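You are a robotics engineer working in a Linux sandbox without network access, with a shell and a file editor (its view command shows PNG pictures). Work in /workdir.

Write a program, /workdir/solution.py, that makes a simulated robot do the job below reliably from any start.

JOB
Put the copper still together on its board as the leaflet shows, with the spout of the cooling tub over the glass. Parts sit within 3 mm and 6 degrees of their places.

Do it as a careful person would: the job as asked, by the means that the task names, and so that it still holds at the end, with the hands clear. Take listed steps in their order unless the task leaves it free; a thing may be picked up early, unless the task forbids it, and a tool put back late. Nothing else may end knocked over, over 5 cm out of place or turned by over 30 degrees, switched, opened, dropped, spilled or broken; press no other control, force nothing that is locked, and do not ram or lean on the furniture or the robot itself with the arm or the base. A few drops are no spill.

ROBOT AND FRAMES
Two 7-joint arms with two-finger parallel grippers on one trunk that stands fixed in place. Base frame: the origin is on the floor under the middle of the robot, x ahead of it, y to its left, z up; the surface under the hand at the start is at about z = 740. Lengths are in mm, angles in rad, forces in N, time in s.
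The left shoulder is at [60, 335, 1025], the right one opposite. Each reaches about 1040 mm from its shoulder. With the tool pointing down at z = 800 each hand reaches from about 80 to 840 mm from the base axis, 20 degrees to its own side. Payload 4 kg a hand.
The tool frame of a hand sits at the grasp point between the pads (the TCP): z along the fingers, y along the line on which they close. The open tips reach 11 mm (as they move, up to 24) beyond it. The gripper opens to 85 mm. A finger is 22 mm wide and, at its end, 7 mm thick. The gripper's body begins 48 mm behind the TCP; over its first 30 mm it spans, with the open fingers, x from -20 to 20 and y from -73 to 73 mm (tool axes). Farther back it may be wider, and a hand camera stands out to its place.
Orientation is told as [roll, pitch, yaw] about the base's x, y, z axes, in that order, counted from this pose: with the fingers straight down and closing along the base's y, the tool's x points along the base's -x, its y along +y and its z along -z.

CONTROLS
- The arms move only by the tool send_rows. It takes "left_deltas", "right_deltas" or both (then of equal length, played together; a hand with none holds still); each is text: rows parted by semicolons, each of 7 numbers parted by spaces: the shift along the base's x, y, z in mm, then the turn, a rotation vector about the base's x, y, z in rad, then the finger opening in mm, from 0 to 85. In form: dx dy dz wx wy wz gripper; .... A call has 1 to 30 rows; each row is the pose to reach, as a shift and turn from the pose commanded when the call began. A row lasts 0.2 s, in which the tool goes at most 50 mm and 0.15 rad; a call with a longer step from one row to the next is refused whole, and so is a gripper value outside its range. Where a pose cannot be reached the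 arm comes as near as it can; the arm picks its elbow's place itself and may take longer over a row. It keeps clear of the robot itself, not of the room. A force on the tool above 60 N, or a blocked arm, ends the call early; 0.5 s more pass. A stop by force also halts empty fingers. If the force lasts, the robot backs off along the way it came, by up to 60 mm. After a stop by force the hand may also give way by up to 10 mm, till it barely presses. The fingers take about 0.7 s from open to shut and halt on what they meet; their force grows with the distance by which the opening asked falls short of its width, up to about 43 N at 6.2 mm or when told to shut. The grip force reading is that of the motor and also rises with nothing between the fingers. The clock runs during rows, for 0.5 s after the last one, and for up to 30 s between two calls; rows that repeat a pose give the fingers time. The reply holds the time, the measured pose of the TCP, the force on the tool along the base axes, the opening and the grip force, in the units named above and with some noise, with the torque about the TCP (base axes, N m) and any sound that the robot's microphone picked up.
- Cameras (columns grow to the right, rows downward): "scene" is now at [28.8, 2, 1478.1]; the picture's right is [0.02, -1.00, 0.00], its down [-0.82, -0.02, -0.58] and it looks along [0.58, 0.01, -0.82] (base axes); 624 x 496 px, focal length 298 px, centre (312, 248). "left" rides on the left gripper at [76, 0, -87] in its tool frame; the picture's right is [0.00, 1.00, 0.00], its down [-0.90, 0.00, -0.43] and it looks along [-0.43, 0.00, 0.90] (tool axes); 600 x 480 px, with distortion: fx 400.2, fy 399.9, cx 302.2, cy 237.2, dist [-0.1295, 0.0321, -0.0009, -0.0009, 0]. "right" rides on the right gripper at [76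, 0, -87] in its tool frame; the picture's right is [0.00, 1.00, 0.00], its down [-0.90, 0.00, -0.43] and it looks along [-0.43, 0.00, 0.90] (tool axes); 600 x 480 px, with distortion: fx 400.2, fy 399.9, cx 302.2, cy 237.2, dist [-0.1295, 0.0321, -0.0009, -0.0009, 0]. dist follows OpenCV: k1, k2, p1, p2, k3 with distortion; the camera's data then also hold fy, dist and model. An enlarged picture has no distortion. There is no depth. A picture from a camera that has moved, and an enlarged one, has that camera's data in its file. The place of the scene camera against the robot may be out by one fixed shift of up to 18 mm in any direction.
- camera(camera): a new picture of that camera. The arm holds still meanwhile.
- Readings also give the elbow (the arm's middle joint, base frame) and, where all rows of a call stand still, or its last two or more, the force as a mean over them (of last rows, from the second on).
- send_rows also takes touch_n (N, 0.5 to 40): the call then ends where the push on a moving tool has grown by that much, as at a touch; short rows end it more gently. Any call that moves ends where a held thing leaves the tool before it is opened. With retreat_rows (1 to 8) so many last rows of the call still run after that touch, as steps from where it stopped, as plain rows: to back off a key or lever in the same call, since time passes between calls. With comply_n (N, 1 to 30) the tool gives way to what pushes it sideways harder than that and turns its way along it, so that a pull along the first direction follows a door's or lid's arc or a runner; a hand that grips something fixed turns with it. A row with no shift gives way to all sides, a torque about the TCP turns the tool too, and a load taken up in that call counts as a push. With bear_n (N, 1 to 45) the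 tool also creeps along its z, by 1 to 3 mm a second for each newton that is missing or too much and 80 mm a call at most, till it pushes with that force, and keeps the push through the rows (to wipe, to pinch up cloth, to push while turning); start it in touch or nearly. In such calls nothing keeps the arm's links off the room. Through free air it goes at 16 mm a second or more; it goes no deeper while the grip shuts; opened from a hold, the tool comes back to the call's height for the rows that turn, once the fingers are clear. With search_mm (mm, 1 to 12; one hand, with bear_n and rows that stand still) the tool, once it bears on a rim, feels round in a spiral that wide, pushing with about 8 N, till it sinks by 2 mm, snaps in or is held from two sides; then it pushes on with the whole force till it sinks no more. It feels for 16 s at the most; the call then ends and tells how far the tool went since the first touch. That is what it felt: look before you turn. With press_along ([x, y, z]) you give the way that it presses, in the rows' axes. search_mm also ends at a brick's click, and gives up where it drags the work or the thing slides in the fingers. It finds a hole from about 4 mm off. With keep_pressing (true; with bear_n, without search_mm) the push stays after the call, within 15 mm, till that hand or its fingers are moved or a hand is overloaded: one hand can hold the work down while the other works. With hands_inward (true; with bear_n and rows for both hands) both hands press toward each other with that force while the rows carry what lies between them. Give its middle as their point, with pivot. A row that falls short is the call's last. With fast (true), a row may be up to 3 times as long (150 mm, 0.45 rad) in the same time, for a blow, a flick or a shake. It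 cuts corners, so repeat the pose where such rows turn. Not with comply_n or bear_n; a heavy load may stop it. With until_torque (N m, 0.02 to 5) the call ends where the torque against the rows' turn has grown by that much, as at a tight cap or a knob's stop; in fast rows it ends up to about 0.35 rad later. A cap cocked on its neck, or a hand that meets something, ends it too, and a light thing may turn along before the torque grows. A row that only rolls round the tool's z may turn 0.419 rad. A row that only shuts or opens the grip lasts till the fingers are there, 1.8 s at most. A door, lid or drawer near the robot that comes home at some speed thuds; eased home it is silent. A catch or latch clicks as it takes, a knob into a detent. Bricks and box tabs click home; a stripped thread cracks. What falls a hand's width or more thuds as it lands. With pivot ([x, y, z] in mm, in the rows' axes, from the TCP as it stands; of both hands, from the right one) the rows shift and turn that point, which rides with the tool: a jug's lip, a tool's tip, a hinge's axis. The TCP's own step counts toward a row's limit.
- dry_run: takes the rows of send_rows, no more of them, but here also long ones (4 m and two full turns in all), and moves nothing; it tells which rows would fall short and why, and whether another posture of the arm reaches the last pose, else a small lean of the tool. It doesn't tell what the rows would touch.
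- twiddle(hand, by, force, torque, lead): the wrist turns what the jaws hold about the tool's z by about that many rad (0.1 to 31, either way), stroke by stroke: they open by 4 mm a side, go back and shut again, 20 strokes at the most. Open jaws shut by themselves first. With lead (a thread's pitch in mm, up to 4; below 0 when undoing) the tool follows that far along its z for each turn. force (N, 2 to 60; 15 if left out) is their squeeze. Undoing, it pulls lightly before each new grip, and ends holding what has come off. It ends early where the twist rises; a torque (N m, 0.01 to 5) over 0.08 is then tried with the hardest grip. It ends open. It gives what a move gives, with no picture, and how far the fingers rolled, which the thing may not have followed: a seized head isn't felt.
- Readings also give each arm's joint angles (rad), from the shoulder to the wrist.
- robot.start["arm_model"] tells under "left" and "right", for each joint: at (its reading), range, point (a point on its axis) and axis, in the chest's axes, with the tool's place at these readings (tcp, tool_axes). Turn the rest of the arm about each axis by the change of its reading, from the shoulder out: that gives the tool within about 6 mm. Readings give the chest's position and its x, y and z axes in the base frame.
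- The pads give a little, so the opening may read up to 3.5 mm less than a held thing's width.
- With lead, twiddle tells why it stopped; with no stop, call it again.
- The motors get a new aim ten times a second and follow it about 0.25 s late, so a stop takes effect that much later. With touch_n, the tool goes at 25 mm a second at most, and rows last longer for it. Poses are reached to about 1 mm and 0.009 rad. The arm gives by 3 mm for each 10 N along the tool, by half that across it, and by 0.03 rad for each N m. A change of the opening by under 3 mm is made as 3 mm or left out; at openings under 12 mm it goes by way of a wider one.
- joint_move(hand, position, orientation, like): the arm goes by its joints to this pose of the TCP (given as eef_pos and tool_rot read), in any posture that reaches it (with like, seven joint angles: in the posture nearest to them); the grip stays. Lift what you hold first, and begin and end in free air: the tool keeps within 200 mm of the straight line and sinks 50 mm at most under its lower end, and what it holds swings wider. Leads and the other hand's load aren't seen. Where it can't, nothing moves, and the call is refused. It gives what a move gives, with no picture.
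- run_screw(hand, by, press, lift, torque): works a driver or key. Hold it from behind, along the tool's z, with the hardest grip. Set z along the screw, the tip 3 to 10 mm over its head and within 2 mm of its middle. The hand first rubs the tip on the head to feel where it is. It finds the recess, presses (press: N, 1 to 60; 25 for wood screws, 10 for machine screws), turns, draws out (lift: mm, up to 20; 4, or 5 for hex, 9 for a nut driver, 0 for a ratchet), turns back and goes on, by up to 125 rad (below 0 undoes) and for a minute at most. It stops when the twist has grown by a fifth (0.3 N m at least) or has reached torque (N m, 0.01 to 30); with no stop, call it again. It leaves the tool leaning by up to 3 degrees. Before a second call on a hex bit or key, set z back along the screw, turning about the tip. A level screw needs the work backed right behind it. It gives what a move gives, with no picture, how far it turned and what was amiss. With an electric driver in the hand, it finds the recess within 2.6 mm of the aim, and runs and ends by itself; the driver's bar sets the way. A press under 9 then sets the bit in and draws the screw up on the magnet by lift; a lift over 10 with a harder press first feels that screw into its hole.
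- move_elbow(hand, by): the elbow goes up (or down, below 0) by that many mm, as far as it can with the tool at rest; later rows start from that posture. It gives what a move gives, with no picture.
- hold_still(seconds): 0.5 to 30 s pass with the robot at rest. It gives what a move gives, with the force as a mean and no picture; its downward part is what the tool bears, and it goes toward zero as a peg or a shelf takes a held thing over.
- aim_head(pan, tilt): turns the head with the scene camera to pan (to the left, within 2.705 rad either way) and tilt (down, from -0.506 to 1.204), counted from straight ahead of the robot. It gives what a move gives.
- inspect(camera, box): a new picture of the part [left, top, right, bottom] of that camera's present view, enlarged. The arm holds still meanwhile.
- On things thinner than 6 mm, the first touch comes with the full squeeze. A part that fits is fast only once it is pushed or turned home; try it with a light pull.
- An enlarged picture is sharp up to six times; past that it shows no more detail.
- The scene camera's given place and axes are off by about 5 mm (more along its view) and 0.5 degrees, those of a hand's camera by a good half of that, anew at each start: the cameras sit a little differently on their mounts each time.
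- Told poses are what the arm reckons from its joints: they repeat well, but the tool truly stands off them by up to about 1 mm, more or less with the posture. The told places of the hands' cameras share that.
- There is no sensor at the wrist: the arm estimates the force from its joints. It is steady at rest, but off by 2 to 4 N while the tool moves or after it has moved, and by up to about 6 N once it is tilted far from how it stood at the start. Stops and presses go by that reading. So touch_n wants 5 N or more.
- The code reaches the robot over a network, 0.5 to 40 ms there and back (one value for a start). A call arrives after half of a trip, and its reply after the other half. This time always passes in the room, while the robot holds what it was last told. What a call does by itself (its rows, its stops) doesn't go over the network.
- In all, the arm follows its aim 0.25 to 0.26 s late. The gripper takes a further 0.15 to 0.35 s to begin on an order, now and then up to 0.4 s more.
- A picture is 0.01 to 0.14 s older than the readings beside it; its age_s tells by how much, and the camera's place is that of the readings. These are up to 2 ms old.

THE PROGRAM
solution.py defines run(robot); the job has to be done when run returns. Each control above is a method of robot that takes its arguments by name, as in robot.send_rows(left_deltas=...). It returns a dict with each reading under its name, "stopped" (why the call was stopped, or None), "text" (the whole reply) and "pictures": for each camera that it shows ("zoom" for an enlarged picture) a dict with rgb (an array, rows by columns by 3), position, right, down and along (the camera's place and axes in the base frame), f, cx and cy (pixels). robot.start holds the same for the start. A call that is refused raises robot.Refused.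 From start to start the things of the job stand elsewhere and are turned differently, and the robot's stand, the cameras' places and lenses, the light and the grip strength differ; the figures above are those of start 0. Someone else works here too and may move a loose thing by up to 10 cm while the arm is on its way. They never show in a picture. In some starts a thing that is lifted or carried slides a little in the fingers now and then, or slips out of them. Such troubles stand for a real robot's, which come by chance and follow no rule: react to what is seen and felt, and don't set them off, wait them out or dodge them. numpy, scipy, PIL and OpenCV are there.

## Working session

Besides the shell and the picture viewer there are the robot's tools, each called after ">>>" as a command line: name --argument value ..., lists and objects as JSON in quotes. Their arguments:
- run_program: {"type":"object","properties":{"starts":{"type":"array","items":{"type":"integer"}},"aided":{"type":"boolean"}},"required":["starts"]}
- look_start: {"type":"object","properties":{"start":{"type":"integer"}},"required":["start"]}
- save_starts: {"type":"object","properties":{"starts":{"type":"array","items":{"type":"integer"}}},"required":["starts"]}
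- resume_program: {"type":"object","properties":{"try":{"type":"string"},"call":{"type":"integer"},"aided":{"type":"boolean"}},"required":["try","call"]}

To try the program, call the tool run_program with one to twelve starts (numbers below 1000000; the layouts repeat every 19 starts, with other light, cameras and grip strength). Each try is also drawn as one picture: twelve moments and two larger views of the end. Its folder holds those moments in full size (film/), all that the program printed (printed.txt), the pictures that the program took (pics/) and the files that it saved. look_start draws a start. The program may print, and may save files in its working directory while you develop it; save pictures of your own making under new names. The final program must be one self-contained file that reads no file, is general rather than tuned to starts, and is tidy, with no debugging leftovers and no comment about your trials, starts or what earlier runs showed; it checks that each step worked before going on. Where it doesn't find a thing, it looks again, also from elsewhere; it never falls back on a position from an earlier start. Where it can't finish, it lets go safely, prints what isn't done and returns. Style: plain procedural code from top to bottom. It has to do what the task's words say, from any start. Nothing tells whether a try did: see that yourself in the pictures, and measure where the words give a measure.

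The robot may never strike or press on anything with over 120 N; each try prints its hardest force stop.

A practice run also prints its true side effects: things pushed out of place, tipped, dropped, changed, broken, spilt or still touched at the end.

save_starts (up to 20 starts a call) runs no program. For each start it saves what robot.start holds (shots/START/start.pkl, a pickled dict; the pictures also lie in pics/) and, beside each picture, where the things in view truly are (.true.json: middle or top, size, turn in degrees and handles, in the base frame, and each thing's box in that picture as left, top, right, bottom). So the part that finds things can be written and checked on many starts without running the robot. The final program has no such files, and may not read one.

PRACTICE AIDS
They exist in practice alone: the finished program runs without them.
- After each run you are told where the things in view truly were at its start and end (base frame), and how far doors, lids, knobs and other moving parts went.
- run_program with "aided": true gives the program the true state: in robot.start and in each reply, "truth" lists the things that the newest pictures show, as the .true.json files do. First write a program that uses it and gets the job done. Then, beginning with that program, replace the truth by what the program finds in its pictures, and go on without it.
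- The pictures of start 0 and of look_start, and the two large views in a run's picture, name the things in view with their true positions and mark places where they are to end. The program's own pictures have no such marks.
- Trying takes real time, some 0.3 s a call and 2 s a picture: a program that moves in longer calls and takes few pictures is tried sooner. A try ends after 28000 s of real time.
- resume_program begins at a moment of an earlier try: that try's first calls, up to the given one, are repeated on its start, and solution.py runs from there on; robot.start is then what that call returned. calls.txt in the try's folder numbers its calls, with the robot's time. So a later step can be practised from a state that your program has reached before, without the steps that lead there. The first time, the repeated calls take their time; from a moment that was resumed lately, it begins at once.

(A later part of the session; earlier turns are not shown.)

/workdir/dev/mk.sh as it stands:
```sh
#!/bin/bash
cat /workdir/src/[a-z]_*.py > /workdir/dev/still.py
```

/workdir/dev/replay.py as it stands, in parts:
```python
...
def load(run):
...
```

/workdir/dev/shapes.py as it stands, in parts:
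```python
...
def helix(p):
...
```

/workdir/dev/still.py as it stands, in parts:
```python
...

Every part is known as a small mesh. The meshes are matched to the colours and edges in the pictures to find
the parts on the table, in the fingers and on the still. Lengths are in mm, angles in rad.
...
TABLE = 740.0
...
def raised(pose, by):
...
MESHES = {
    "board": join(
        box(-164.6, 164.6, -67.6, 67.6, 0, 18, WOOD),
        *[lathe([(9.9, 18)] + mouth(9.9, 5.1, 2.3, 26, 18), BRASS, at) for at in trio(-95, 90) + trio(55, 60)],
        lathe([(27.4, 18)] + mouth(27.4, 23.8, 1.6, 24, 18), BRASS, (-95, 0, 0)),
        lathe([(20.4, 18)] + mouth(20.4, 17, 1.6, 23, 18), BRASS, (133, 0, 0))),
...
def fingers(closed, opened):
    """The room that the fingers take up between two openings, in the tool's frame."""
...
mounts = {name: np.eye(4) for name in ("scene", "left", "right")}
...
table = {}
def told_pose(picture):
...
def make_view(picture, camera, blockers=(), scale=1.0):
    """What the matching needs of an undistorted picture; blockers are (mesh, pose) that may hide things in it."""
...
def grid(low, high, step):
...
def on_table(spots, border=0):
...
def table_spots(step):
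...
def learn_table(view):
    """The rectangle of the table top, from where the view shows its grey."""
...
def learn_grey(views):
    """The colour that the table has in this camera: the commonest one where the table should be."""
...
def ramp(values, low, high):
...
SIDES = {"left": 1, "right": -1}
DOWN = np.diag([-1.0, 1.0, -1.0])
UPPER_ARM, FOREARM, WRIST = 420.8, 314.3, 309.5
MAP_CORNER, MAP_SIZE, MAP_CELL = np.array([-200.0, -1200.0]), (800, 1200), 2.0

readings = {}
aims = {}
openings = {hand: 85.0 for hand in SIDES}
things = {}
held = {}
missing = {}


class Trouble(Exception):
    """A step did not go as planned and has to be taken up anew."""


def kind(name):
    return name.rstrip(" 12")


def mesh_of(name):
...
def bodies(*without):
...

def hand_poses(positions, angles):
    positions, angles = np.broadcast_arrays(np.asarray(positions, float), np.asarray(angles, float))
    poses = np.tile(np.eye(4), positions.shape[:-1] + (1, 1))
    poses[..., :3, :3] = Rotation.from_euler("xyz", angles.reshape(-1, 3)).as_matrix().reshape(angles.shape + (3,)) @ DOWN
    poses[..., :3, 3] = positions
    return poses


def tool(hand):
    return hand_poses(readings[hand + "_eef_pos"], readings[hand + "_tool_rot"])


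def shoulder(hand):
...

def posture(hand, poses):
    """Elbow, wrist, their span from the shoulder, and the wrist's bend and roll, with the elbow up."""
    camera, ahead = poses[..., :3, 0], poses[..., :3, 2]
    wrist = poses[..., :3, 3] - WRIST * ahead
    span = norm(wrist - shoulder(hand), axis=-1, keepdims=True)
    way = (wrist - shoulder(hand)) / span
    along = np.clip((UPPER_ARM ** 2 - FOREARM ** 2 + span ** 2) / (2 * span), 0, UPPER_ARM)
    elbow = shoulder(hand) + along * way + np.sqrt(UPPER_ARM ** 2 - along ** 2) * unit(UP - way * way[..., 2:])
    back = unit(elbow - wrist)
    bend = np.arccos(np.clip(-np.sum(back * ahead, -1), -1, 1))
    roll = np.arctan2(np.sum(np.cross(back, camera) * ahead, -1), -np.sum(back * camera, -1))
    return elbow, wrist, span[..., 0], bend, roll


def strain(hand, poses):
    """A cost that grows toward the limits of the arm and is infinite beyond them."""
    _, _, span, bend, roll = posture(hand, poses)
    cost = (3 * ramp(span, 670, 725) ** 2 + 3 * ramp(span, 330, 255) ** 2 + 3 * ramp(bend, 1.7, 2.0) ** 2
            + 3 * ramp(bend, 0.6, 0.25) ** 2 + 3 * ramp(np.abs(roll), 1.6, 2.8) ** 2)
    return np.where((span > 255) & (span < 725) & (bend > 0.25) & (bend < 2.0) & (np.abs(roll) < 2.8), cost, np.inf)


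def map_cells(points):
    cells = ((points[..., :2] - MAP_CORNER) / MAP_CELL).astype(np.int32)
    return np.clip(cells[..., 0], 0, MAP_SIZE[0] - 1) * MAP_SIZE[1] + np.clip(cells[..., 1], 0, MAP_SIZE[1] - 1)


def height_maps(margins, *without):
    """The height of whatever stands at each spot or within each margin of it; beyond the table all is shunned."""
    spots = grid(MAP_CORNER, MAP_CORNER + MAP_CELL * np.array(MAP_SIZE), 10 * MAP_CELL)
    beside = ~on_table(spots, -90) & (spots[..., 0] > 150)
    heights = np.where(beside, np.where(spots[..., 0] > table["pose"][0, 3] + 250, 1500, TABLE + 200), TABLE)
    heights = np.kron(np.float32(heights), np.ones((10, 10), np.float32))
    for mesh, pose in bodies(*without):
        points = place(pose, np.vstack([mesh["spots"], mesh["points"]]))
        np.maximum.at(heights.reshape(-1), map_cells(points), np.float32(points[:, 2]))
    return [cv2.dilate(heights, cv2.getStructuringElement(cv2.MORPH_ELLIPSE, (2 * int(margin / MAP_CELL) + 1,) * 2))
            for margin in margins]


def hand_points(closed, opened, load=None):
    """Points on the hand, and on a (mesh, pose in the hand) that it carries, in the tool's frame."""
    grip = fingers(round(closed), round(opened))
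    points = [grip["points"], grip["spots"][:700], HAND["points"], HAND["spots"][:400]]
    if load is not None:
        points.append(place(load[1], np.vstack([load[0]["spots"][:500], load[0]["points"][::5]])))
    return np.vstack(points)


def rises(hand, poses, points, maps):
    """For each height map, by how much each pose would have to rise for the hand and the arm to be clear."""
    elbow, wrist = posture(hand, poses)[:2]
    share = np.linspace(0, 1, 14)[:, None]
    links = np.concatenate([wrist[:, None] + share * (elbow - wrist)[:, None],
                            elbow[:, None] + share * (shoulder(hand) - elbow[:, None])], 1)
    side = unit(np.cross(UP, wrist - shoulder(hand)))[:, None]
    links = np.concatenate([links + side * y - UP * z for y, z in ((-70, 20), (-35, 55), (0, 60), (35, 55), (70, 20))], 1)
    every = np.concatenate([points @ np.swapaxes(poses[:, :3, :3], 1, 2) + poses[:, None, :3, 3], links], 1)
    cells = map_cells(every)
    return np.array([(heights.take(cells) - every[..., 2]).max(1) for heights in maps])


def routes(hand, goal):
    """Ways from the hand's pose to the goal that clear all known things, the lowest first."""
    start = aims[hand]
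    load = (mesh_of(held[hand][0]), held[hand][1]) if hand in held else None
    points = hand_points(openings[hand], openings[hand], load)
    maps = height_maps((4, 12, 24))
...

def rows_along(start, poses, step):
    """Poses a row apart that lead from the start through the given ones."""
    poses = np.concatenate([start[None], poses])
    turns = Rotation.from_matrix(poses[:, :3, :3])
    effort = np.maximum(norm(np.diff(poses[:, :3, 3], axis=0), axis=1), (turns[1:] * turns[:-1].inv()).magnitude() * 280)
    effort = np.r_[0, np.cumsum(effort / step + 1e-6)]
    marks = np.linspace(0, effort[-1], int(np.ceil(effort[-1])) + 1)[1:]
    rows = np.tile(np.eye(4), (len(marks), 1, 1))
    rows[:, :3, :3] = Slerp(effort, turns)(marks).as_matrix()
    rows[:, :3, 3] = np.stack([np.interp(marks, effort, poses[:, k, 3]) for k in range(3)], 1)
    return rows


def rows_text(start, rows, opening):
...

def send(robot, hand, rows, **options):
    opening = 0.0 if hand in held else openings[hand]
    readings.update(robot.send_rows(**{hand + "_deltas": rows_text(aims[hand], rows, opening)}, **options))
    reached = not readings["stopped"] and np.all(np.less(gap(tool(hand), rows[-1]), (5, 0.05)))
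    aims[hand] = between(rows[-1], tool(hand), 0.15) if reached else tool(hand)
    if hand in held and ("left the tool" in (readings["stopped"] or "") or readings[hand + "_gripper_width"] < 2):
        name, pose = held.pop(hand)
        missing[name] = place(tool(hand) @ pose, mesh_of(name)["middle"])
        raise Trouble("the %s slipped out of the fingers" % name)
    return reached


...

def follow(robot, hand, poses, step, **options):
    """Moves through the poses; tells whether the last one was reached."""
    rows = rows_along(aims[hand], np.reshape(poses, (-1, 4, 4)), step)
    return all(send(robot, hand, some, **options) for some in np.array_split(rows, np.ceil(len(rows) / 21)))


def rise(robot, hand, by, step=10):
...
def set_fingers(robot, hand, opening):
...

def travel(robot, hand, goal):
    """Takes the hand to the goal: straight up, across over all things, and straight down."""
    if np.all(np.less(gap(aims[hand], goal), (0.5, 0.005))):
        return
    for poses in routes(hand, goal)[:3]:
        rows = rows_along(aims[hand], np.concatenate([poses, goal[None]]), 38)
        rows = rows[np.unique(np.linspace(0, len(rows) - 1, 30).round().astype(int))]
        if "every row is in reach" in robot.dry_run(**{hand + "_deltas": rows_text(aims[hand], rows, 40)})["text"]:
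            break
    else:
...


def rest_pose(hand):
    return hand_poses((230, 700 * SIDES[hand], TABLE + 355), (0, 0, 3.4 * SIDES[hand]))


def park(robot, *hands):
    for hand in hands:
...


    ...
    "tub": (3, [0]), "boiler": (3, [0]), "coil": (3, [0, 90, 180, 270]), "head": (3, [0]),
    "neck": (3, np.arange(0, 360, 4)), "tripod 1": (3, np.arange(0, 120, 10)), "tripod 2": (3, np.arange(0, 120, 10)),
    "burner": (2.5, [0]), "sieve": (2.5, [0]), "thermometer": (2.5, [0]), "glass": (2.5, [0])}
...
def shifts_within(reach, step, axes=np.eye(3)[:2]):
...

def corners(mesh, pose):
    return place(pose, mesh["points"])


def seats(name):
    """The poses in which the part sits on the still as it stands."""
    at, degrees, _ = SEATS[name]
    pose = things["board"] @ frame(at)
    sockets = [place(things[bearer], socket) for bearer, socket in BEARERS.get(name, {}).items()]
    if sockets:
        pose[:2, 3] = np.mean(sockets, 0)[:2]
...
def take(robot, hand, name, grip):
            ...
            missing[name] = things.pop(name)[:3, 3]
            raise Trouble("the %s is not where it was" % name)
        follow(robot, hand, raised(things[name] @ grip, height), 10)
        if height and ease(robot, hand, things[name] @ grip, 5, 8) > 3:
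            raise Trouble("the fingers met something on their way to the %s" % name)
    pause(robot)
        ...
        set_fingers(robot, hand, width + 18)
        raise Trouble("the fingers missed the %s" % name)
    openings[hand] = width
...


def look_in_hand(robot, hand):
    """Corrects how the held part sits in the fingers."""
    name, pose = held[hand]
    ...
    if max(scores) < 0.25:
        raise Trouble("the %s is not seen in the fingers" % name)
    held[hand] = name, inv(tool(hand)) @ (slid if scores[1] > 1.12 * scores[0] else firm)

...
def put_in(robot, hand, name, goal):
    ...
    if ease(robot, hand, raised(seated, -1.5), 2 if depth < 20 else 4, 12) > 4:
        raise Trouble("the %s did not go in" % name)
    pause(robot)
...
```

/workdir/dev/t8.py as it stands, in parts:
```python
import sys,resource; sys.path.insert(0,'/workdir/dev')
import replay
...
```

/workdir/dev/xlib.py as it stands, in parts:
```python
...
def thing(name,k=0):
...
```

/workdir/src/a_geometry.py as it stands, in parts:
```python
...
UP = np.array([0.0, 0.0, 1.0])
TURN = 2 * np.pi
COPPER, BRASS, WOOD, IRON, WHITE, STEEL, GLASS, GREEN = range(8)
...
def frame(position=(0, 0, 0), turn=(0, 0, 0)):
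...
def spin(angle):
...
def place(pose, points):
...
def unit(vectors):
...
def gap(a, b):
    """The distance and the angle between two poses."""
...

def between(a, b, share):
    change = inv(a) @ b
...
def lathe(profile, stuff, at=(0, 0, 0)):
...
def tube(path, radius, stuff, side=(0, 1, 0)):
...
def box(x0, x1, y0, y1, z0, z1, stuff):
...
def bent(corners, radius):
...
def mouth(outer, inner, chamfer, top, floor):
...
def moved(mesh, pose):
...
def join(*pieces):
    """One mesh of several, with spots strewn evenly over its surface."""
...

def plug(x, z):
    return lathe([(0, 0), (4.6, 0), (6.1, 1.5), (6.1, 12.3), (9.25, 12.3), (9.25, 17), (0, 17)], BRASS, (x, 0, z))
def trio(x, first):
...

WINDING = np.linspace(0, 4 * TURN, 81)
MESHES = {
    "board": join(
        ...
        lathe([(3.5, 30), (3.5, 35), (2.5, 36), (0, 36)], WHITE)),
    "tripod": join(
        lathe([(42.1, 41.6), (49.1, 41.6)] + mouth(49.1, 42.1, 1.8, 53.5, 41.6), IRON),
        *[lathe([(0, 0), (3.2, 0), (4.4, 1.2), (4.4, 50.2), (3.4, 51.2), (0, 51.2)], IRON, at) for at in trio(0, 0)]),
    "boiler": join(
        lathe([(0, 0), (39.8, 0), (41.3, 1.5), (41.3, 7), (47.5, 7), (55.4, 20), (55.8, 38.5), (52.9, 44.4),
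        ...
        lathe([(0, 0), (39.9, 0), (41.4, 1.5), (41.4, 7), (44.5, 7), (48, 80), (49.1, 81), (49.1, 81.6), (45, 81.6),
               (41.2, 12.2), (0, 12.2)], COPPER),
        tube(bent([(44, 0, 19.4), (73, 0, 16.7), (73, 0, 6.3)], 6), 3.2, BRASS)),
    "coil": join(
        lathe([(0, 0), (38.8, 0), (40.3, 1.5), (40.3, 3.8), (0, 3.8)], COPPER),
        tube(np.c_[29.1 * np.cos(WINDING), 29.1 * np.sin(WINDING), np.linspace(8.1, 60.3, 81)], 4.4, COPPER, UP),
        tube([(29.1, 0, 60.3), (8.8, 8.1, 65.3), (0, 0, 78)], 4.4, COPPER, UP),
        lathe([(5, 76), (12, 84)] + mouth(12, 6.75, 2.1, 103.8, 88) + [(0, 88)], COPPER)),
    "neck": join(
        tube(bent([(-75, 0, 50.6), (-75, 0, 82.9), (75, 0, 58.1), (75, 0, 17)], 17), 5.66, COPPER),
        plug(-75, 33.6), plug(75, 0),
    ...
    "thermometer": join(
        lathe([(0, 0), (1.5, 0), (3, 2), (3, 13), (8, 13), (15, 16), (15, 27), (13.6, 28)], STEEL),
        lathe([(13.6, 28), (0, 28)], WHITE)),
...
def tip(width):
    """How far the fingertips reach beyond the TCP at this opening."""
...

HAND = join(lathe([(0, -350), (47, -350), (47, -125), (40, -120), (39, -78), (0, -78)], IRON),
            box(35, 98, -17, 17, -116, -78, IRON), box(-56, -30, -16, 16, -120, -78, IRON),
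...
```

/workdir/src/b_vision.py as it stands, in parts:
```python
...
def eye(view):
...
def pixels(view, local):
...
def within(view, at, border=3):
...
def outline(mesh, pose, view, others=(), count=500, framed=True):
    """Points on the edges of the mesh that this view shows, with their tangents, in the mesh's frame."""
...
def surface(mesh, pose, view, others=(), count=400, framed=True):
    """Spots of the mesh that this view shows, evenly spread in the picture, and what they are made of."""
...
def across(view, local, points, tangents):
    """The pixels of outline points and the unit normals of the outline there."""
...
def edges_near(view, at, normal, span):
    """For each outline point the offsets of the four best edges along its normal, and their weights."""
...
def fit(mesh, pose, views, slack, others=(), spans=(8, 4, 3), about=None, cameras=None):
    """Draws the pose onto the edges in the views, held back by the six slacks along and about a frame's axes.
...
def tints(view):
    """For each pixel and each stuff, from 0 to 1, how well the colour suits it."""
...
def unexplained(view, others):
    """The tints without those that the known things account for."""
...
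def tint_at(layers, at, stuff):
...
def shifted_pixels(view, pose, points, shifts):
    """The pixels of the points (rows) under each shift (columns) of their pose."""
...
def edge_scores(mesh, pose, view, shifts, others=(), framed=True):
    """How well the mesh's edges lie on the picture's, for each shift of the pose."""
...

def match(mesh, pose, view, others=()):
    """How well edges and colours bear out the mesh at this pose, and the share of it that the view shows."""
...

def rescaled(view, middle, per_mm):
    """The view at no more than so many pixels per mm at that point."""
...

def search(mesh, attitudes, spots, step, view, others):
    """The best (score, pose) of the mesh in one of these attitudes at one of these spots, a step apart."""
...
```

```bash
cd /workdir && mkdir -p old && cp -r src old/src1 && cp dev/hooks.py old/hooks1.py && cat > /tmp/ed.py <<'EOF'
import re
def sub(path, a, b, n=1):
    s=open(path).read(); assert s.count(a)>=1, (path,a[:60]); assert n==0 or s.count(a)==n,(s.count(a),a[:60]); open(path,'w').write(s.replace(a,b))
def between(path, a, b, new):
    s=open(path).read(); i=s.index(a); j=s.index(b,i) if b else len(s); open(path,'w').write(s[:i]+new+s[j:])
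EOF
cp /tmp/ed.py dev/ed.py && cat > /tmp/e1.py <<'EOF'
import sys; sys.path.insert(0,'/workdir/dev')
from ed import *
A='/workdir/src/a_geometry.py'; B='/workdir/src/b_vision.py'
sub(A,'''def between(a, b, share):''','''def tilt(poses, axis=UP):
    return np.arccos(np.clip(poses[..., :3, 2] @ axis, -1, 1))


def turned(pose, degrees):
    """The pose turned about the vertical through its origin by each of these angles."""
    return np.array([frame(pose[:3, 3]) @ spin(a) @ frame(-pose[:3, 3]) @ pose for a in np.radians(degrees)])


def between(a, b, share):''')
sub(A,'''def plug(x, z):''','''def corners(mesh, pose):
    return place(pose, mesh["points"])


def lying(mesh, pose):
    """The mesh in this pose's attitude, with its middle over the origin and its lowest point at height 0."""
    return frame(-np.r_[place(pose, mesh["middle"])[:2], corners(mesh, pose)[:, 2].min()]) @ pose


def plug(x, z):''')
sub(A,'''WINDING = np.linspace(0, 4 * TURN, 81)
''','''def helix(radius, turns, bottom, top):
    a = np.linspace(0, turns * TURN, 20 * turns + 1)
    return np.c_[radius * np.cos(a), radius * np.sin(a), np.linspace(bottom, top, len(a))]


# What tells how an otherwise round part is turned.
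MARKS = {
    "tripod": join(*[lathe([(0, 0), (3.2, 0), (4.4, 1.2), (4.4, 50.2), (3.4, 51.2), (0, 51.2)], IRON, at)
                     for at in trio(0, 0)]),
    "tub": join(tube(bent([(44, 0, 19.4), (73, 0, 16.7), (73, 0, 6.3)], 6), 3.2, BRASS)),
    "coil": join(tube([(29.1, 0, 60.3), (8.8, 8.1, 65.3), (0, 0, 78)], 4.4, COPPER, UP)),
    "thermometer": join(moved(box(2, 9.5, -0.45, 0.45, 28, 28.1, IRON), spin(np.radians(166))))}
''')
between(A,'''    "tripod": join(
        lathe([(42.1''','''    "boiler"''','''    "tripod": join(lathe([(42.1, 41.6), (49.1, 41.6)] + mouth(49.1, 42.1, 1.8, 53.5, 41.6), IRON), MARKS["tripod"]),
''')
sub(A,'''COPPER),
        tube(bent([(44, 0, 19.4), (73, 0, 16.7), (73, 0, 6.3)], 6), 3.2, BRASS)),''','''COPPER), MARKS["tub"]),''')
between(A,'''        tube(np.c_[29.1''','''        lathe([(5, 76)''','''        tube(helix(29.1, 4, 8.1, 60.3), 4.4, COPPER, UP), MARKS["coil"],
''')
sub(A,'17), 5.66,','17), 5.75,')
sub(A,'13.6, 28','14, 28',0)
sub(A,'''HAND = join(''','''def fouls(points, width):
    """Whether any of these points, in the tool's frame, is in the way of a hand that closes to this width."""
    x, y, z = np.abs(points[..., 0]), np.abs(points[..., 1]) - width / 2, points[..., 2]
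    in_finger = (z < tip(width) + 2.5) & (x < np.where(z > tip(width) - 35, 12.5, 22)) & (y > 1.5) & (y < 45)
    return (in_finger | (z < -42) & (x < 24) & (y < 60) | (z < -72)).any(-1)


HAND = join(''')

between(B,'def match(','def rescaled(','''def edge_hits(mesh, pose, view, others):
    """For each point of the mesh's outline, from 0 to 1, how clear an edge lies right there."""
    points, tangents = outline(mesh, pose, view, others)
    if len(points) < 8:
        return np.zeros(0)
    offsets, weights = edges_near(view, *across(view, inv(eye(view)) @ pose, points, tangents), 3)
    return (weights * np.exp(-0.5 * (offsets / 1.2) ** 2)).max(1)


def score_in(views, mesh, pose, others, per_mm=2.5):
    """From 0 to 1, how well the edges in the views bear out the mesh at this pose."""
    middle = place(pose, mesh["middle"])
    hits = np.concatenate([edge_hits(mesh, pose, rescaled(view, middle, per_mm), others) for view in views])
    return hits.sum() / (len(hits) + 10)


def colour_in(view, mesh, pose, others):
    """How well the colours bear out the mesh at this pose, and the share of it that the view shows."""
    spots, stuff = surface(mesh, pose, view, others)
    if len(spots) < 5:
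        return 0.0, 0.0
    colour = tint_at(tints(view), pixels(view, place(inv(eye(view)) @ pose, spots)), stuff).mean()
    return colour, len(spots) / len(surface(mesh, pose, view, framed=False)[0])


''')
between(B,'def search(',None,'''def shifts_within(reach, step=1.2, axes=np.eye(3)[:2]):
    marks = np.arange(-np.ceil(reach / step), np.ceil(reach / step) + 1) * step
    return np.stack(np.meshgrid(*[marks] * len(axes)), -1).reshape(-1, len(axes)) @ axes


def home_in(mesh, guesses, shifts, views, others, slack, about=None, per_mm=1.2):
    """The pose that suits the views best, starting from the best of the guesses under any of the shifts."""
    middle = place(guesses[0], mesh["middle"])
    coarse, fine = ([rescaled(view, middle, scale) for view in views] for scale in (per_mm, 4.0))
    scores = np.array([sum(edge_scores(mesh, guess, view, shifts, others) for view in coarse) for guess in guesses])
    scores = (scores + 1e-6) * (1 - 0.1 * norm(shifts, axis=1) / (norm(shifts, axis=1).max() + 1))
    k, j = np.unravel_index(np.argmax(scores), scores.shape)
    pose = frame(shifts[j]) @ guesses[k]
    for scaled, spans in ((coarse, (4, 3)), (fine, (5, 3, 3))):
        pose = fit(mesh, pose, scaled, slack, others, spans,
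                   frame(place(pose, mesh["middle"])) if about is None else about)
    return pose


def search(mesh, attitudes, spots, step, view, others, loose=0):
    """The likeliest (score, pose) of the mesh in these attitudes at these spots, a step apart, the best first.

    A loose search lets the height and the tilt follow the picture as well.
    """
    spots = spots[within(view, pixels(view, place(inv(eye(view)), spots + mesh["middle"][2] * UP)))]
    if not len(spots):
        return []
    coarse = rescaled(view, spots.mean(0), 1.7 / step)
    layers = unexplained(coarse, others)
    way = eye(view)[:3, 3] - spots.mean(0)
    width = int(2 * mesh["radius"] * coarse["f"] / norm(way)) + 3
    at = pixels(coarse, place(inv(eye(view)), spots + mesh["middle"][2] * UP))
    busy = np.float32(coarse["tensor"][..., :1] + coarse["tensor"][..., 2:] > (3 * coarse["grain"]) ** 2)
    plenty = tint_at(cv2.blur(layers, (width, width)), at[:, None], np.arange(8)) > 0.03
    plenty &= tint_at(cv2.blur(busy, (width, width))[..., None], at[:, None], 0) > 2 / width
    found = []
    for attitude in attitudes:
        frontal = mesh["normals"][mesh["spot_quads"][:600]] @ attitude[:3, :3].T @ unit(way)
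        chosen = np.flatnonzero(frontal > np.linspace(0.1, 1, 600))[:80]
        stuff = mesh["stuff"][mesh["spot_quads"][chosen]]
        left = spots[plenty[:, np.bincount(stuff).argmax()]]
        total = np.zeros(len(left))
        for first, last, least in ((0, 4, 0.2), (4, 16, 0.35), (16, 80, 0.45)):
            if len(left) and first < len(chosen):
                at = shifted_pixels(coarse, attitude, mesh["spots"][chosen[first:last]], left)
                total = total + tint_at(layers, at, stuff[first:last, None]).sum(0)
                keep = total > least * len(chosen[:last])
                left, total = left[keep], total[keep]
        cells = np.floor(left[:, :2] / (0.25 * norm(way))) @ [1, 1000]
        for number in np.unique(cells):
            near, colour = left[cells == number], total[cells == number] / len(chosen)
            middle = near[np.argmax(colour)]
            scores = colour * edge_scores(mesh, frame(middle) @ attitude, coarse, near - middle, framed=False)
            found.append((scores.max(), frame(near[np.argmax(scores)]) @ attitude))
    tried, fitted = [], []
    for _, pose in sorted(found, key=lambda item: -item[0]):
        if len(tried) < 6 + 10 * loose and not any(np.less(gap(pose, other), (4 * step, 0.3)).all() for other in tried):
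            tried.append(pose)
            level = frame(place(pose, mesh["middle"]))
            slack = np.array([step, step, 4 * loose, 0.06 * loose, 0.06 * loose, 0.05])
            pose = fit(mesh, pose, [coarse], 2 * slack, others, (4, 3), level)
            fine = rescaled(view, level[:3, 3], 3.4 / step)
            pose = fit(mesh, pose, [fine], slack, others, (4, 3), level)
            colour, share = colour_in(fine, mesh, pose, others)
            fitted.append((score_in([view], mesh, pose, others, 3.4 / step) * colour * min(1.0, 1.5 * share), pose))
    return sorted(fitted, key=lambda item: -item[0])
''')
EOF
python3 /tmp/e1.py && python3 - <<'EOF'
import pickle
s=pickle.load(open('/workdir/shots/0/start.pkl','rb'))
for j in s['arm_model']['left']['joints'] if isinstance(s['arm_model']['left'],dict) and 'joints' in s['arm_model']['left'] else [s['arm_model']['left']]: print(j)
EOF
```

```text
{'at': [0.07645, 0.58678, -0.6154, 1.25594, 0.33057, 1.39836, 2.47505], 'range': [[-3.05433, 3.05433], [-2.19911, 2.19911], [-3.05433, 3.05433], [0.03491, 2.53073], [-3.05433, 3.05433], [-2.04204, 2.04204], [-3.05433, 3.05433]], 'point': [[60.0, 330.0, -128.4], [60.4, 335.4, 0.0], [177.0, 332.8, 175.2], [289.7, 319.0, 352.4], [447.5, 186.9, 318.6], [529.4, 122.2, 300.4], [529.2, 122.1, 133.0]], 'axis': [[0.0, 0.0, -1.0], [0.0763, 0.9971, 0.0], [0.552, -0.0423, 0.8328], [0.5417, 0.7775, -0.3196], [0.7737, -0.6097, -0.172], [0.619, 0.7854, 0.0002], [-0.0002, 0.0004, -1.0]], 'slides': [False, False, False, False, False, False, False], 'tcp': [529.2, 122.2, -9.1], 'tool_axes': [[-1.0, 0.0009, 0.0002], [0.0009, 1.0, 0.0004], [-0.0002, 0.0004, -1.0]]}
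```

```bash
cd /workdir && cat > /tmp/e2.py <<'EOF'
import sys; sys.path.insert(0,'/workdir/dev')
from ed import *
C='/workdir/src/c_motion.py'; D='/workdir/src/d_looking.py'
between(C,'readings = {}','class Trouble','''readings = {}
aims = {}  # the pose that each hand was last sent to
openings = {hand: 85.0 for hand in SIDES}
things = {}  # the pose of everything that stands or lies about
held = {}  # for a hand, the name of what it holds and the pose of that in the tool's frame
missing = {}  # for a lost thing, the point where it was last


''')
between(C,'def hand_poses(','def tool(','''def lose(name):
    missing[name] = place(things.pop(name), mesh_of(name)["middle"])


def tool_poses(positions, turns):
    """Poses of the tool, given by its turns away from pointing straight down."""
    axes = turns.as_matrix() @ DOWN
    poses = np.tile(np.eye(4), axes.shape[:-2] + (1, 1))
    poses[..., :3, :3], poses[..., :3, 3] = axes, positions
    return poses


def hand_poses(positions, angles):
    return tool_poses(positions, Rotation.from_euler("xyz", angles))


def backed(poses, by):
    return poses @ frame((0, 0, -by))


''')
between(C,'def posture(','def map_cells(','''def posture(hand, poses):
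    """With the elbow up: elbow, wrist, its span from the shoulder, its bend, its roll, and the forearm's twist."""
    camera, ahead = poses[..., :3, 0], poses[..., :3, 2]
    wrist = poses[..., :3, 3] - WRIST * ahead
    span = norm(wrist - shoulder(hand), axis=-1, keepdims=True)
    way = (wrist - shoulder(hand)) / span
    along = np.clip((UPPER_ARM ** 2 - FOREARM ** 2 + span ** 2) / (2 * span), 0, UPPER_ARM)
    elbow = shoulder(hand) + along * way + np.sqrt(UPPER_ARM ** 2 - along ** 2) * unit(UP - way * way[..., 2:])
    back, side = unit(elbow - wrist), unit(np.cross(UP, way))
    bend = np.arccos(np.clip(-np.sum(back * ahead, -1), -1, 1))
    roll = np.arctan2(np.sum(np.cross(back, camera) * ahead, -1), -np.sum(back * camera, -1))
    twist = np.arctan2(np.sum(side * ahead, -1), np.sum(np.cross(back, side) * ahead, -1))
    return elbow, wrist, span[..., 0], bend, roll, twist


def strain(hand, poses):
    """A cost that grows toward the limits of the arm and is infinite at them."""
    span, bend, roll, twist = posture(hand, poses)[2:]
    shares = np.array([ramp(span, 670, 725), ramp(span, 330, 255), ramp(bend, 1.7, 2.0), ramp(bend, 0.6, 0.25),
                       ramp(np.abs(roll), 1.6, 2.8), ramp(np.abs(twist), 1.2, 2.3)])
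    return np.where(shares.max(0) < 1, 3 * np.sum(shares ** 2, 0), np.inf)


''')
between(C,'def height_maps(','def rows_along(','''def height_maps(margins, *without):
    """For each margin, the height of whatever stands that near to each spot.

    The room beside and behind the table counts as taken, and so does the place around a lost thing.
    """
    spots = grid(MAP_CORNER, MAP_CORNER + MAP_CELL * np.array(MAP_SIZE), 10 * MAP_CELL)
    beside = ~on_table(spots, -90) & (spots[..., 0] > 150)
    heights = np.where(beside, np.where(spots[..., 0] > table["pose"][0, 3] + 250, 1500, TABLE + 200), TABLE)
    for name in set(missing) - set(without):
        heights[(norm((spots - missing[name])[..., :2], axis=-1) < 200) & ~beside] = TABLE + 115
    heights = np.kron(np.float32(heights), np.ones((10, 10), np.float32))
    for mesh, pose in bodies(*without):
        points = place(pose, np.vstack([mesh["spots"], mesh["points"]]))
        np.maximum.at(heights.reshape(-1), map_cells(points), np.float32(points[:, 2]))
    return [cv2.dilate(heights, cv2.getStructuringElement(cv2.MORPH_ELLIPSE, (2 * int(margin / MAP_CELL) + 1,) * 2))
            for margin in margins]


def hand_points(closed, opened):
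    """Points on the hand, in the tool's frame."""
    grip = fingers(round(closed), round(opened))
    return np.vstack([grip["points"], grip["spots"][:700], HAND["points"], HAND["spots"][:400]])


def moving_points(hand):
    """Points on the hand as it is and on what it carries, in the tool's frame."""
    points = hand_points(openings[hand], openings[hand])
    if hand not in held:
        return points
    mesh, pose = mesh_of(held[hand][0]), held[hand][1]
    return np.vstack([points, place(pose, mesh["spots"][:500]), place(pose, mesh["points"][::5])])


def rises(hand, poses, points, maps):
    """For each height map, by how much each pose would have to rise for the hand and the arm to be clear."""
    if len(poses) > 200:
        return np.hstack([rises(hand, poses[:200], points, maps), rises(hand, poses[200:], points, maps)])
    elbow, wrist = posture(hand, poses)[:2]
    share = np.linspace(0, 1, 14)[:, None]
    links = np.concatenate([wrist[:, None] + share * (elbow - wrist)[:, None],
                            elbow[:, None] + share * (shoulder(hand) - elbow[:, None])], 1)
    side = unit(np.cross(UP, wrist - shoulder(hand)))[:, None]
    belly = [links + side * y - UP * z for y, z in ((-70, 20), (-35, 55), (0, 60), (35, 55), (70, 20))]
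    every = np.concatenate([points @ np.swapaxes(poses[:, :3, :3], 1, 2) + poses[:, None, :3, 3], *belly], 1)
    cells = map_cells(every)
    return np.array([(heights.take(cells) - every[..., 2]).max(1) for heights in maps])


def lean_and_yaw(pose):
    """The tool's attitude as a level rotation vector, and the turn about the vertical that comes before it."""
    lean = unit(np.cross(pose[:3, 2], UP)) * tilt(pose, -UP)
    upright = frame(turn=-lean)[:3, :3] @ pose[:3, :3] @ DOWN
    return lean + np.arctan2(upright[1, 0], upright[0, 0]) * UP


def routes(hand, goal):
    """Ways from the hand's pose to the goal that clear all known things, the lowest first."""
    start, points, maps = aims[hand], moving_points(hand), height_maps((4, 12, 24))
    share = np.linspace(0, 1, 81)[:, None]
    line = start[:3, 3] + share * (goal[:3, 3] - start[:3, 3])
    roll_now = -SIDES[hand] * readings[hand + "_joint angles"][6]
    options = []
    for turns in (0, -1, 1):
        angles = (1 - share) * lean_and_yaw(start) + share * (lean_and_yaw(goal) + turns * TURN * UP)
        plain = tool_poses(line, Rotation.from_rotvec(angles * (1 - UP)) * Rotation.from_rotvec(angles * UP))
        for bulge in (0, -70, -140, -220, 70, 140):
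            poses = plain.copy()
            out = (posture(hand, poses)[1] - shoulder(hand))[:, :2]
            far = norm(out, axis=1, keepdims=True)
            ends = far[0] + share * (far[-1] - far[0])
            wanted = np.clip(far + bulge * np.sin(np.pi * share), np.minimum(ends, 360), np.maximum(ends, 640))
            poses[:, :2, 3] += out / far * (wanted - far)
            rolls = np.unwrap(posture(hand, poses)[4])
            if abs(rolls[-1] + TURN * np.round((roll_now - rolls[0]) / TURN)) > np.pi:
                continue
            rim = poses[:, :2] @ np.array([(90, 0, 0, 1), (-90, 0, 0, 1), (0, 0, -150, 1)]).T
            gone = np.r_[0, np.cumsum(norm(np.diff(rim, axis=0), axis=1).max(1))]
            free = np.minimum(gone, gone[-1] - gone)
            tight, middling, wide = rises(hand, poses, points, maps) + poses[:, 2, 3]
            need = np.where(free < 15, tight + 4, np.where(free < 50, middling + 15, wide + 30))
            need[[0, -1]] = np.maximum((start[2, 3], goal[2, 3]), tight[[0, -1]])
            need = np.minimum(np.maximum.accumulate(need), np.maximum.accumulate(need[::-1])[::-1])
            poses[:, 2, 3] = np.max(need - 1.5 * np.maximum(np.abs(gone - gone[:, None]) - 8, 0), 1)
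            span, bend = posture(hand, poses)[2:4]
            if span.max() < 728 and span.min() > 250 and bend.max() < 2.02:
                options.append((poses[:, 2, 3].mean() + 0.15 * abs(bulge) + 200 * ramp(bend.min(), 0.4, 0.1), poses))
    return [poses for _, poses in sorted(options, key=lambda option: option[0])]


''')
between(C,'def send(','def follow(','''def take_in(reply):
    """Keeps the readings, and notices when a part has left the fingers."""
    readings.update(reply)
    for hand, (name, pose) in list(held.items()):
        if "left the tool" in (reply["stopped"] or "") or readings[hand + "_gripper_width"] < openings[hand] / 2:
            del held[hand]
            aims[hand] = tool(hand)
            missing[name] = place(tool(hand) @ pose, mesh_of(name)["middle"])
            raise Dropped("the %s slipped out of the fingers" % name)


def send(robot, hand, rows, **options):
    """Plays these rows; tells whether the last one was reached."""
    opening = 0.0 if hand in held else openings[hand]
    take_in(robot.send_rows(**{hand + "_deltas": rows_text(aims[hand], rows, opening)}, **options))
    reached = not readings["stopped"] and np.less(gap(tool(hand), rows[-1]), (5, 0.05)).all()
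    aims[hand] = between(rows[-1], tool(hand), 0.15) if reached else tool(hand)
    return reached


def pause(robot):
    take_in(robot.hold_still(seconds=0.5))


''')
sub(C,'''def kind(name):''','''class Dropped(Trouble):
    """A part has fallen and may have knocked others."""


def kind(name):''')
between(C,'def travel(','def rest_pose(','''def cross_to(robot, hand, goal):
    """Takes the hand straight up, across over all things and down to the goal; tells whether there was a way."""
    if np.less(gap(aims[hand], goal), (0.5, 0.005)).all():
        return True
    for poses in routes(hand, goal)[:3]:
        rows = rows_along(aims[hand], np.concatenate([poses, goal[None]]), 38)
        rows = rows[np.unique(np.linspace(0, len(rows) - 1, 30).round().astype(int))]
        if "every row is in reach" in robot.dry_run(**{hand + "_deltas": rows_text(aims[hand], rows, 40)})["text"]:
            for leg in (poses[0], poses, goal):
                if leg is poses or gap(aims[hand], leg)[0] > 1:
                    if not follow(robot, hand, leg, 26 if hand in held else 38):
                        raise Trouble("the %s hand was stopped on its way" % hand)
            return True
    return False


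def travel(robot, hand, goal):
    """Takes the hand to the goal, if need be by way of an easy pose in front of its shoulder."""
    if not cross_to(robot, hand, goal):
        easy = hand_poses((420, 300 * SIDES[hand], TABLE + 200), (0, 0, np.pi))
        lift = rises(hand, easy[None], moving_points(hand), height_maps([30])).item() + 40
        if not (cross_to(robot, hand, raised(easy, max(lift, 0))) and cross_to(robot, hand, goal)):
            raise Trouble("the %s hand has no way there" % hand)


''')
between(C,'def park(',None,'''def parked(hand):
    return gap(tool(hand), rest_pose(hand))[0] < 10


def park(robot, but=None):
    for hand in SIDES:
        if hand != but and not parked(hand):
            travel(robot, hand, rest_pose(hand))
''')
EOF
python3 /tmp/e2.py
cat > src/d_looking.py <<'EOF'


# ---------------------------------------------------------------- looking

# The leaflet's order. For each part: its place on the board, its turns there in degrees (none for a round part),
# how deep it goes in, and the part that then comes over it.
SEATS = {
    "burner": ((-95, 0, 18), (), 6, "boiler"),
    "tripod 1": ((-95, 0, 18), (90, 210, 330), 8, "boiler"),
    "tripod 2": ((55, 0, 18), (60, 180, 300), 8, "tub"),
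    "boiler": ((-95, 0, 64.5), (), 7, "head"),
    "sieve": ((-95, 0, 134), (), 16.5, "head"),
    "head": ((-95, 0, 140.5), (), 10, "neck"),
    "glass": ((133, 0, 18), (), 5, "tub"),
    "tub": ((55, 0, 64.5), (0,), 7, "coil"),
    "coil": ((55, 0, 76.7), (0,), 69.4, "neck"),
    "neck": ((-20, 0, 168.4), (0,), 12.3, "thermometer"),
    "thermometer": ((-69, 0, 255.8), (0,), 13, None)}
# What to search for, large things first: the step in mm, the turns to try, and the score that counts as found.
SEARCHES = {
    "board": (6, range(0, 360, 5), 0.3), "leaflet": (10, range(-135, -44, 3), 0.2),
    "bottle 1": (6, [0], 0.18), "bottle 2": (6, [0], 0.18),
    "pipe rest": (4, range(0, 360, 6), 0.34), "thermometer rest": (3, range(0, 90, 15), 0.34),
    "tub": (3, [0], 0.35), "boiler": (3, [0], 0.35), "coil": (3, range(0, 360, 90), 0.35), "head": (3, [0], 0.35),
    "neck": (3, range(0, 360, 4), 0.35), "tripod 1": (3, range(0, 120, 10), 0.35),
    "tripod 2": (3, range(0, 120, 10), 0.35), "burner": (2.5, [0], 0.42), "sieve": (2.5, [0], 0.35),
    "thermometer": (2.5, [0], 0.42), "glass": (2.5, [0], 0.32)}
TALL = ("leaflet", "bottle 1", "bottle 2")
# Parts that may stand in a rest, and how high above the table they are then.
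RESTS = {"neck": ("pipe rest", 8.0), "thermometer": ("thermometer rest", 5.2)}
# The turns about its own axis to try for a part that has fallen over and is not round.
TUMBLES = {"tripod": (0, 30, 60, 90), "coil": (0, 90, 180, 270), "neck": (-20, 0, 20, 160, 180, 200)}
EVERY_TURN = range(0, 360, 15)
SEEN, WELL_SEEN = 0.33, 0.42

lenses = {}
built = []


def seats(name, degrees=None):
    """The poses in which the part belongs on the board."""
    return turned(things["board"] @ frame(SEATS[name][0]), degrees or SEATS[name][1] or EVERY_TURN)


def in_place(name, leeway=1.0):
    distance, angle = min((gap(seat, things[name]) for seat in seats(name)), key=lambda pair: pair[1])
    return distance < 2.7 * leeway and (angle if SEATS[name][1] else tilt(things[name])) < 0.08 * leeway


def scene_view(robot):
    """The whole table from the head, put together from enlarged pictures."""
    park(robot)
    whole = robot.camera(camera="scene")["pictures"]["scene"]
    centre, size, f = np.array([whole["cx"], whole["cy"]]), np.array(whole["rgb"].shape[1::-1]), 900.0
    low = np.maximum(centre + whole["f"] * np.array([-1.15, -0.62]), 0)
    high = np.minimum(centre + whole["f"] * np.array([1.15, 0.46]), size)
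    zoom = f / whole["f"]
    rgb = np.zeros((*((high - low) * zoom).astype(int)[::-1], 3), np.uint8)
    centre = (centre - low) * zoom
    counts = np.ceil((high - low) * zoom / size - 0.15).astype(int)
    xs, ys = (np.linspace(low[k], high[k], counts[k] + 1) for k in (0, 1))
    boxes = [np.clip((x0 - 2, y0 - 2, x1 + 3, y1 + 3), 0, np.tile(size, 2)).astype(int).tolist()
             for x0, x1 in zip(xs, xs[1:]) for y0, y1 in zip(ys, ys[1:])]
    for tile in [whole] + [robot.inspect(camera="scene", box=edges)["pictures"]["zoom"] for edges in boxes]:
        scale = f / tile["f"]
        shift = centre - 0.5 - scale * (np.array([tile["cx"], tile["cy"]]) - 0.5)
        cv2.warpAffine(np.ascontiguousarray(tile["rgb"]), np.c_[scale * np.eye(2), shift], rgb.shape[1::-1], rgb,
                       cv2.INTER_CUBIC, cv2.BORDER_TRANSPARENT)
    return make_view(dict(whole, rgb=rgb, f=f, cx=centre[0], cy=centre[1]), "scene")


def hand_view(robot, hand, points=None):
    """A picture from the hand, enlarged to these points if any are given."""
    pause(robot)
    lens = lenses[hand]
    size = np.array(lens["rgb"].shape[1::-1])
    middle, half = size / 2, size / 2
    if points is not None:
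        local = place(inv(tool(hand) @ lens["mount"] @ mounts[hand]), points)
        ray = np.clip(local[:, :2] / np.maximum(local[:, 2:], 10), -1, 1)
        square = np.sum(ray ** 2, 1, keepdims=True)
        at = lens["f"] * ray * (1 + lens["dist"][0] * square + lens["dist"][1] * square ** 2) + (lens["cx"], lens["cy"])
        low, high = np.clip([at.min(0), at.max(0)], 0, size)
        half = half * np.clip(np.max((high - low + 50) / size), 0.25, 1)
        middle = np.clip((low + high) / 2, half, size - half)
    reply = robot.inspect(camera=hand, box=np.r_[middle - half, middle + half].round().astype(int).tolist())
    width = round(readings[hand + "_gripper_width"])
    view = make_view(reply["pictures"]["zoom"], hand, [(fingers(max(width - 1, 0), width + 2), tool(hand))])
    if hand not in greys:
        learn_grey([view])
    return view


def viewpoint(hand, target, distance, roll, maps):
    """The cost and the pose of the easiest look at the target, with the wrist's roll near the given one."""
    yaws, leans = np.meshgrid(np.radians(EVERY_TURN), np.linspace(-0.6, 0.6, 7))
    poses = hand_poses((0, 0, 0), np.stack([0 * yaws, leans, yaws], -1).reshape(-1, 3))
    poses[:, :3, 3] = target - place(poses @ lenses[hand]["mount"], distance * unit(np.array([0, -0.12, 1])))
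    lift = np.maximum(rises(hand, poses, hand_points(85, 85), maps)[0] + 30, 0)
    poses[:, 2, 3] += lift
    cost = strain(hand, poses) + 6 * leans.ravel() ** 2 + lift / 20 + 3 * (posture(hand, poses)[4] - roll) ** 2
    return cost.min() + norm(tool(hand)[:2, 3] - target[:2]) / 300, hand, poses[np.argmin(cost)]


def look_at(robot, target, distance, roll, points=None, hands=tuple(SIDES)):
    """A view of the target from the better placed hand, or None if neither gets there."""
    maps = height_maps([30])
    options = [viewpoint(hand, target, distance, roll, maps) for hand in hands]
    for cost, hand, pose in sorted(options, key=lambda option: option[0]):
        if np.isfinite(cost):
            park(robot, but=hand)
            if cross_to(robot, hand, pose):
                return hand_view(robot, hand, points)
    return None


def track(name, view, reach, degrees=(0,)):
    """Corrects the place and the turn of a thing that is about where it should be; tells whether it was seen."""
    mesh, others = mesh_of(name), bodies(name)
    pose = home_in(mesh, turned(things[name], degrees), shifts_within(reach), [view], others, (2, 2, 0, 0, 0, 0.03))
    if score_in([view], mesh, pose, others) < SEEN:
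        return False
    things[name] = pose
    return True


def track_still(view, others):
    """Corrects the pose of the board with all that is built on it, and returns that correction."""
    board = things["board"]
    whole = join(MESHES["board"], *[moved(mesh_of(name), inv(board) @ things[name]) for name in built])
    others = [*others, *bodies("board", *built)]
    for reach, degrees in ((5, [0]), (105, range(-20, 21, 2))):
        pose = home_in(whole, turned(board, degrees), shifts_within(reach), [view], others, (2, 2, 0, 0, 0, 0.01))
        if score_in([view], whole, pose, others) > 0.27:
            for name in ["board"] + built:
                things[name] = pose @ inv(board) @ things[name]
            return pose @ inv(board)
    raise Trouble("the board is not where it was")


def resting_spots(step, middle, radius, levels=(0, 18, 40, 65, 90, 115, 140, 170, 200, 230, 260)):
    """Spots on the table around a point, and in layers over it where there is something to lie on or in."""
    spots = table_spots(step)
    spots = spots[norm((spots - middle)[:, :2], axis=1) < radius]
    tops = height_maps([20], *TALL, *missing)[0].take(map_cells(spots))
    return np.vstack([spots[tops > TABLE + level - 10] + level * UP for level in levels])


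def search_upright(name, view, spots):
    """The pose of a thing that stands upright at one of these spots, or None."""
    step, degrees, least = SEARCHES[name]
    found = search(mesh_of(name), turned(np.eye(4), degrees), spots, step, view, bodies(name))
    if not found or found[0][0] < least:
        return None
    pose = found[0][1]
    rest, height = RESTS.get(name, (None, 0))
    if rest in things and gap(things[rest], pose)[0] < 25:
        pose[:3, 3] = things[rest][:3, 3] + height * UP
    return pose


def search_fallen(name, view, middle, radius):
    """The likeliest poses of a part that may lie in any way around this point."""
    mesh, step, spins = mesh_of(name), SEARCHES[name][0], TUMBLES.get(kind(name), [0])
    attitudes = []
    for lean in np.radians(range(0, 181, 15)):
        count = 40 if name == "neck" else int(24 * np.sin(lean)) + 1
        for own in np.radians(spins):
            pose = lying(mesh, frame(turn=(lean, 0, 0)) @ spin(own))
            attitudes += [spin(yaw) @ pose for yaw in np.linspace(0, TURN, count, endpoint=False)]
    found = search(mesh, attitudes, resting_spots(step, middle, radius), step, view, bodies(name), loose=1)
    return [pose for score, pose in found[:4] if score > 0.18]


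def read_mark(name, views):
    """Turns a part about its own axis so that its mark lies where the views show it; tells whether that was clear."""
    if kind(name) not in MARKS:
        return True
    mesh, mark = mesh_of(name), MARKS[kind(name)]
    period = 360 // len(SEATS[name][1])
    degrees = np.arange(0, period, 2)
    per_mm = 55 / norm(mark["points"][:, :2], axis=1).max()
    others = [(other, pose) for other, pose in bodies(name) if gap(pose, things[name])[0] < 150 + other["radius"]]
    poses = [things[name] @ spin(angle) for angle in np.radians(degrees)]
    scores = np.array([score_in(views, mark, pose, [(mesh, pose), *others], per_mm) for pose in poses])
    best = np.argmax(scores)
    rival = scores[np.abs((degrees - degrees[best] + period / 2) % period - period / 2) > 24].max()
    if scores[best] > 1.15 * rival:
        things[name] = fit(mesh, poses[best], views, (1, 1, 0, 0, 0, 0.02), others, (5, 3))
    return scores[best] > max(1.35 * rival, 0.36)


def stand_upright(name, views):
    """Takes a part to stand exactly upright on the table, the board, its rest or its seat, if it nearly does."""
    pose = things[name].copy()
    floors = TABLE + np.array([0, 18, RESTS.get(name, (None, 0))[1], SEATS[name][0][2]])
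    floor = floors[np.argmin(np.abs(floors - pose[2, 3]))]
    if tilt(pose) > 0.05 or abs(floor - pose[2, 3]) > 3:
        return False
    middle = place(pose, mesh_of(name)["middle"])
    pose = spin(np.arctan2(pose[1, 0], pose[0, 0]))
    pose[:3, 3] = np.r_[(middle - place(pose, mesh_of(name)["middle"]))[:2], floor]
    things[name] = home_in(mesh_of(name), [pose], shifts_within(2), views, bodies(name), (2, 2, 0, 0, 0, 0.02))
    return True


def examine(robot, name, guesses=()):
    """Measures a part from close by, from more sides unless one is enough; tells whether it is there."""
    mesh, views, score = mesh_of(name), [], 0.0
    for roll in (None, 0, 2.1, -2.1):
        middle = place(things[name], mesh["middle"])
        around = middle + shifts_within(mesh["radius"] + 5, mesh["radius"] + 5, np.vstack([np.eye(3)[:2], 0.5 * UP]))
        near = [hand for hand in SIDES if norm(place(inv(tool(hand)), middle) - (0, 0, 90)) < 65]
        if roll is None:
            view = hand_view(robot, near[0], corners(mesh, things[name])) if near else None
        else:
            view = look_at(robot, middle, 200 + mesh["radius"], roll, around)
        if view is None:
            continue
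        views.append(view)
        others, slack = bodies(name), (3, 3, 3, 0.05, 0.05, 0.05)
        guesses = [things[name], *guesses]
        if len(views) == 1:
            shifts, per_mm = shifts_within(4 if roll is None else 20), 1.2
        else:
            shifts, per_mm = shifts_within(18, 2, np.eye(3)), 0.75
            if score < 0.55 and (name in missing or score < SEEN):
                guesses += search_fallen(name, view, middle, 50)
        poses = [home_in(mesh, [guess], shifts, views, others, slack, per_mm=per_mm) for guess in guesses]
        scores = [score_in(views, mesh, pose, others) for pose in poses]
        score, guesses = max(scores), [poses[k] for k in np.argsort(scores)[-2:-5:-1]]
        if score < 0.2 and name not in missing:
            break
        things[name] = poses[np.argmax(scores)]
        turn_known = score > SEEN and read_mark(name, views)
        if stand_upright(name, views) and turn_known and score > WELL_SEEN:
            break
    if score < SEEN:
        lose(name)
        return False
    missing.pop(name, None)
    return True


def wide_views(robot, last):
    """Views to search in: from three sides around a point, from the head, and then from all over the table."""
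    for roll in (0, 2.1, -2.1):
        yield look_at(robot, np.r_[last[:2], TABLE + 30], 420, roll), last, 250
    yield scene_view(robot), last, 2000
    for spot in sorted(table_spots(250), key=lambda spot: norm(spot - last)):
        yield look_at(robot, spot, 420, 0), spot, 250


def find(robot, name):
    """Looks for a lost part until it is found: in its seat, standing about, or fallen over."""
    mesh, last = mesh_of(name), missing[name]
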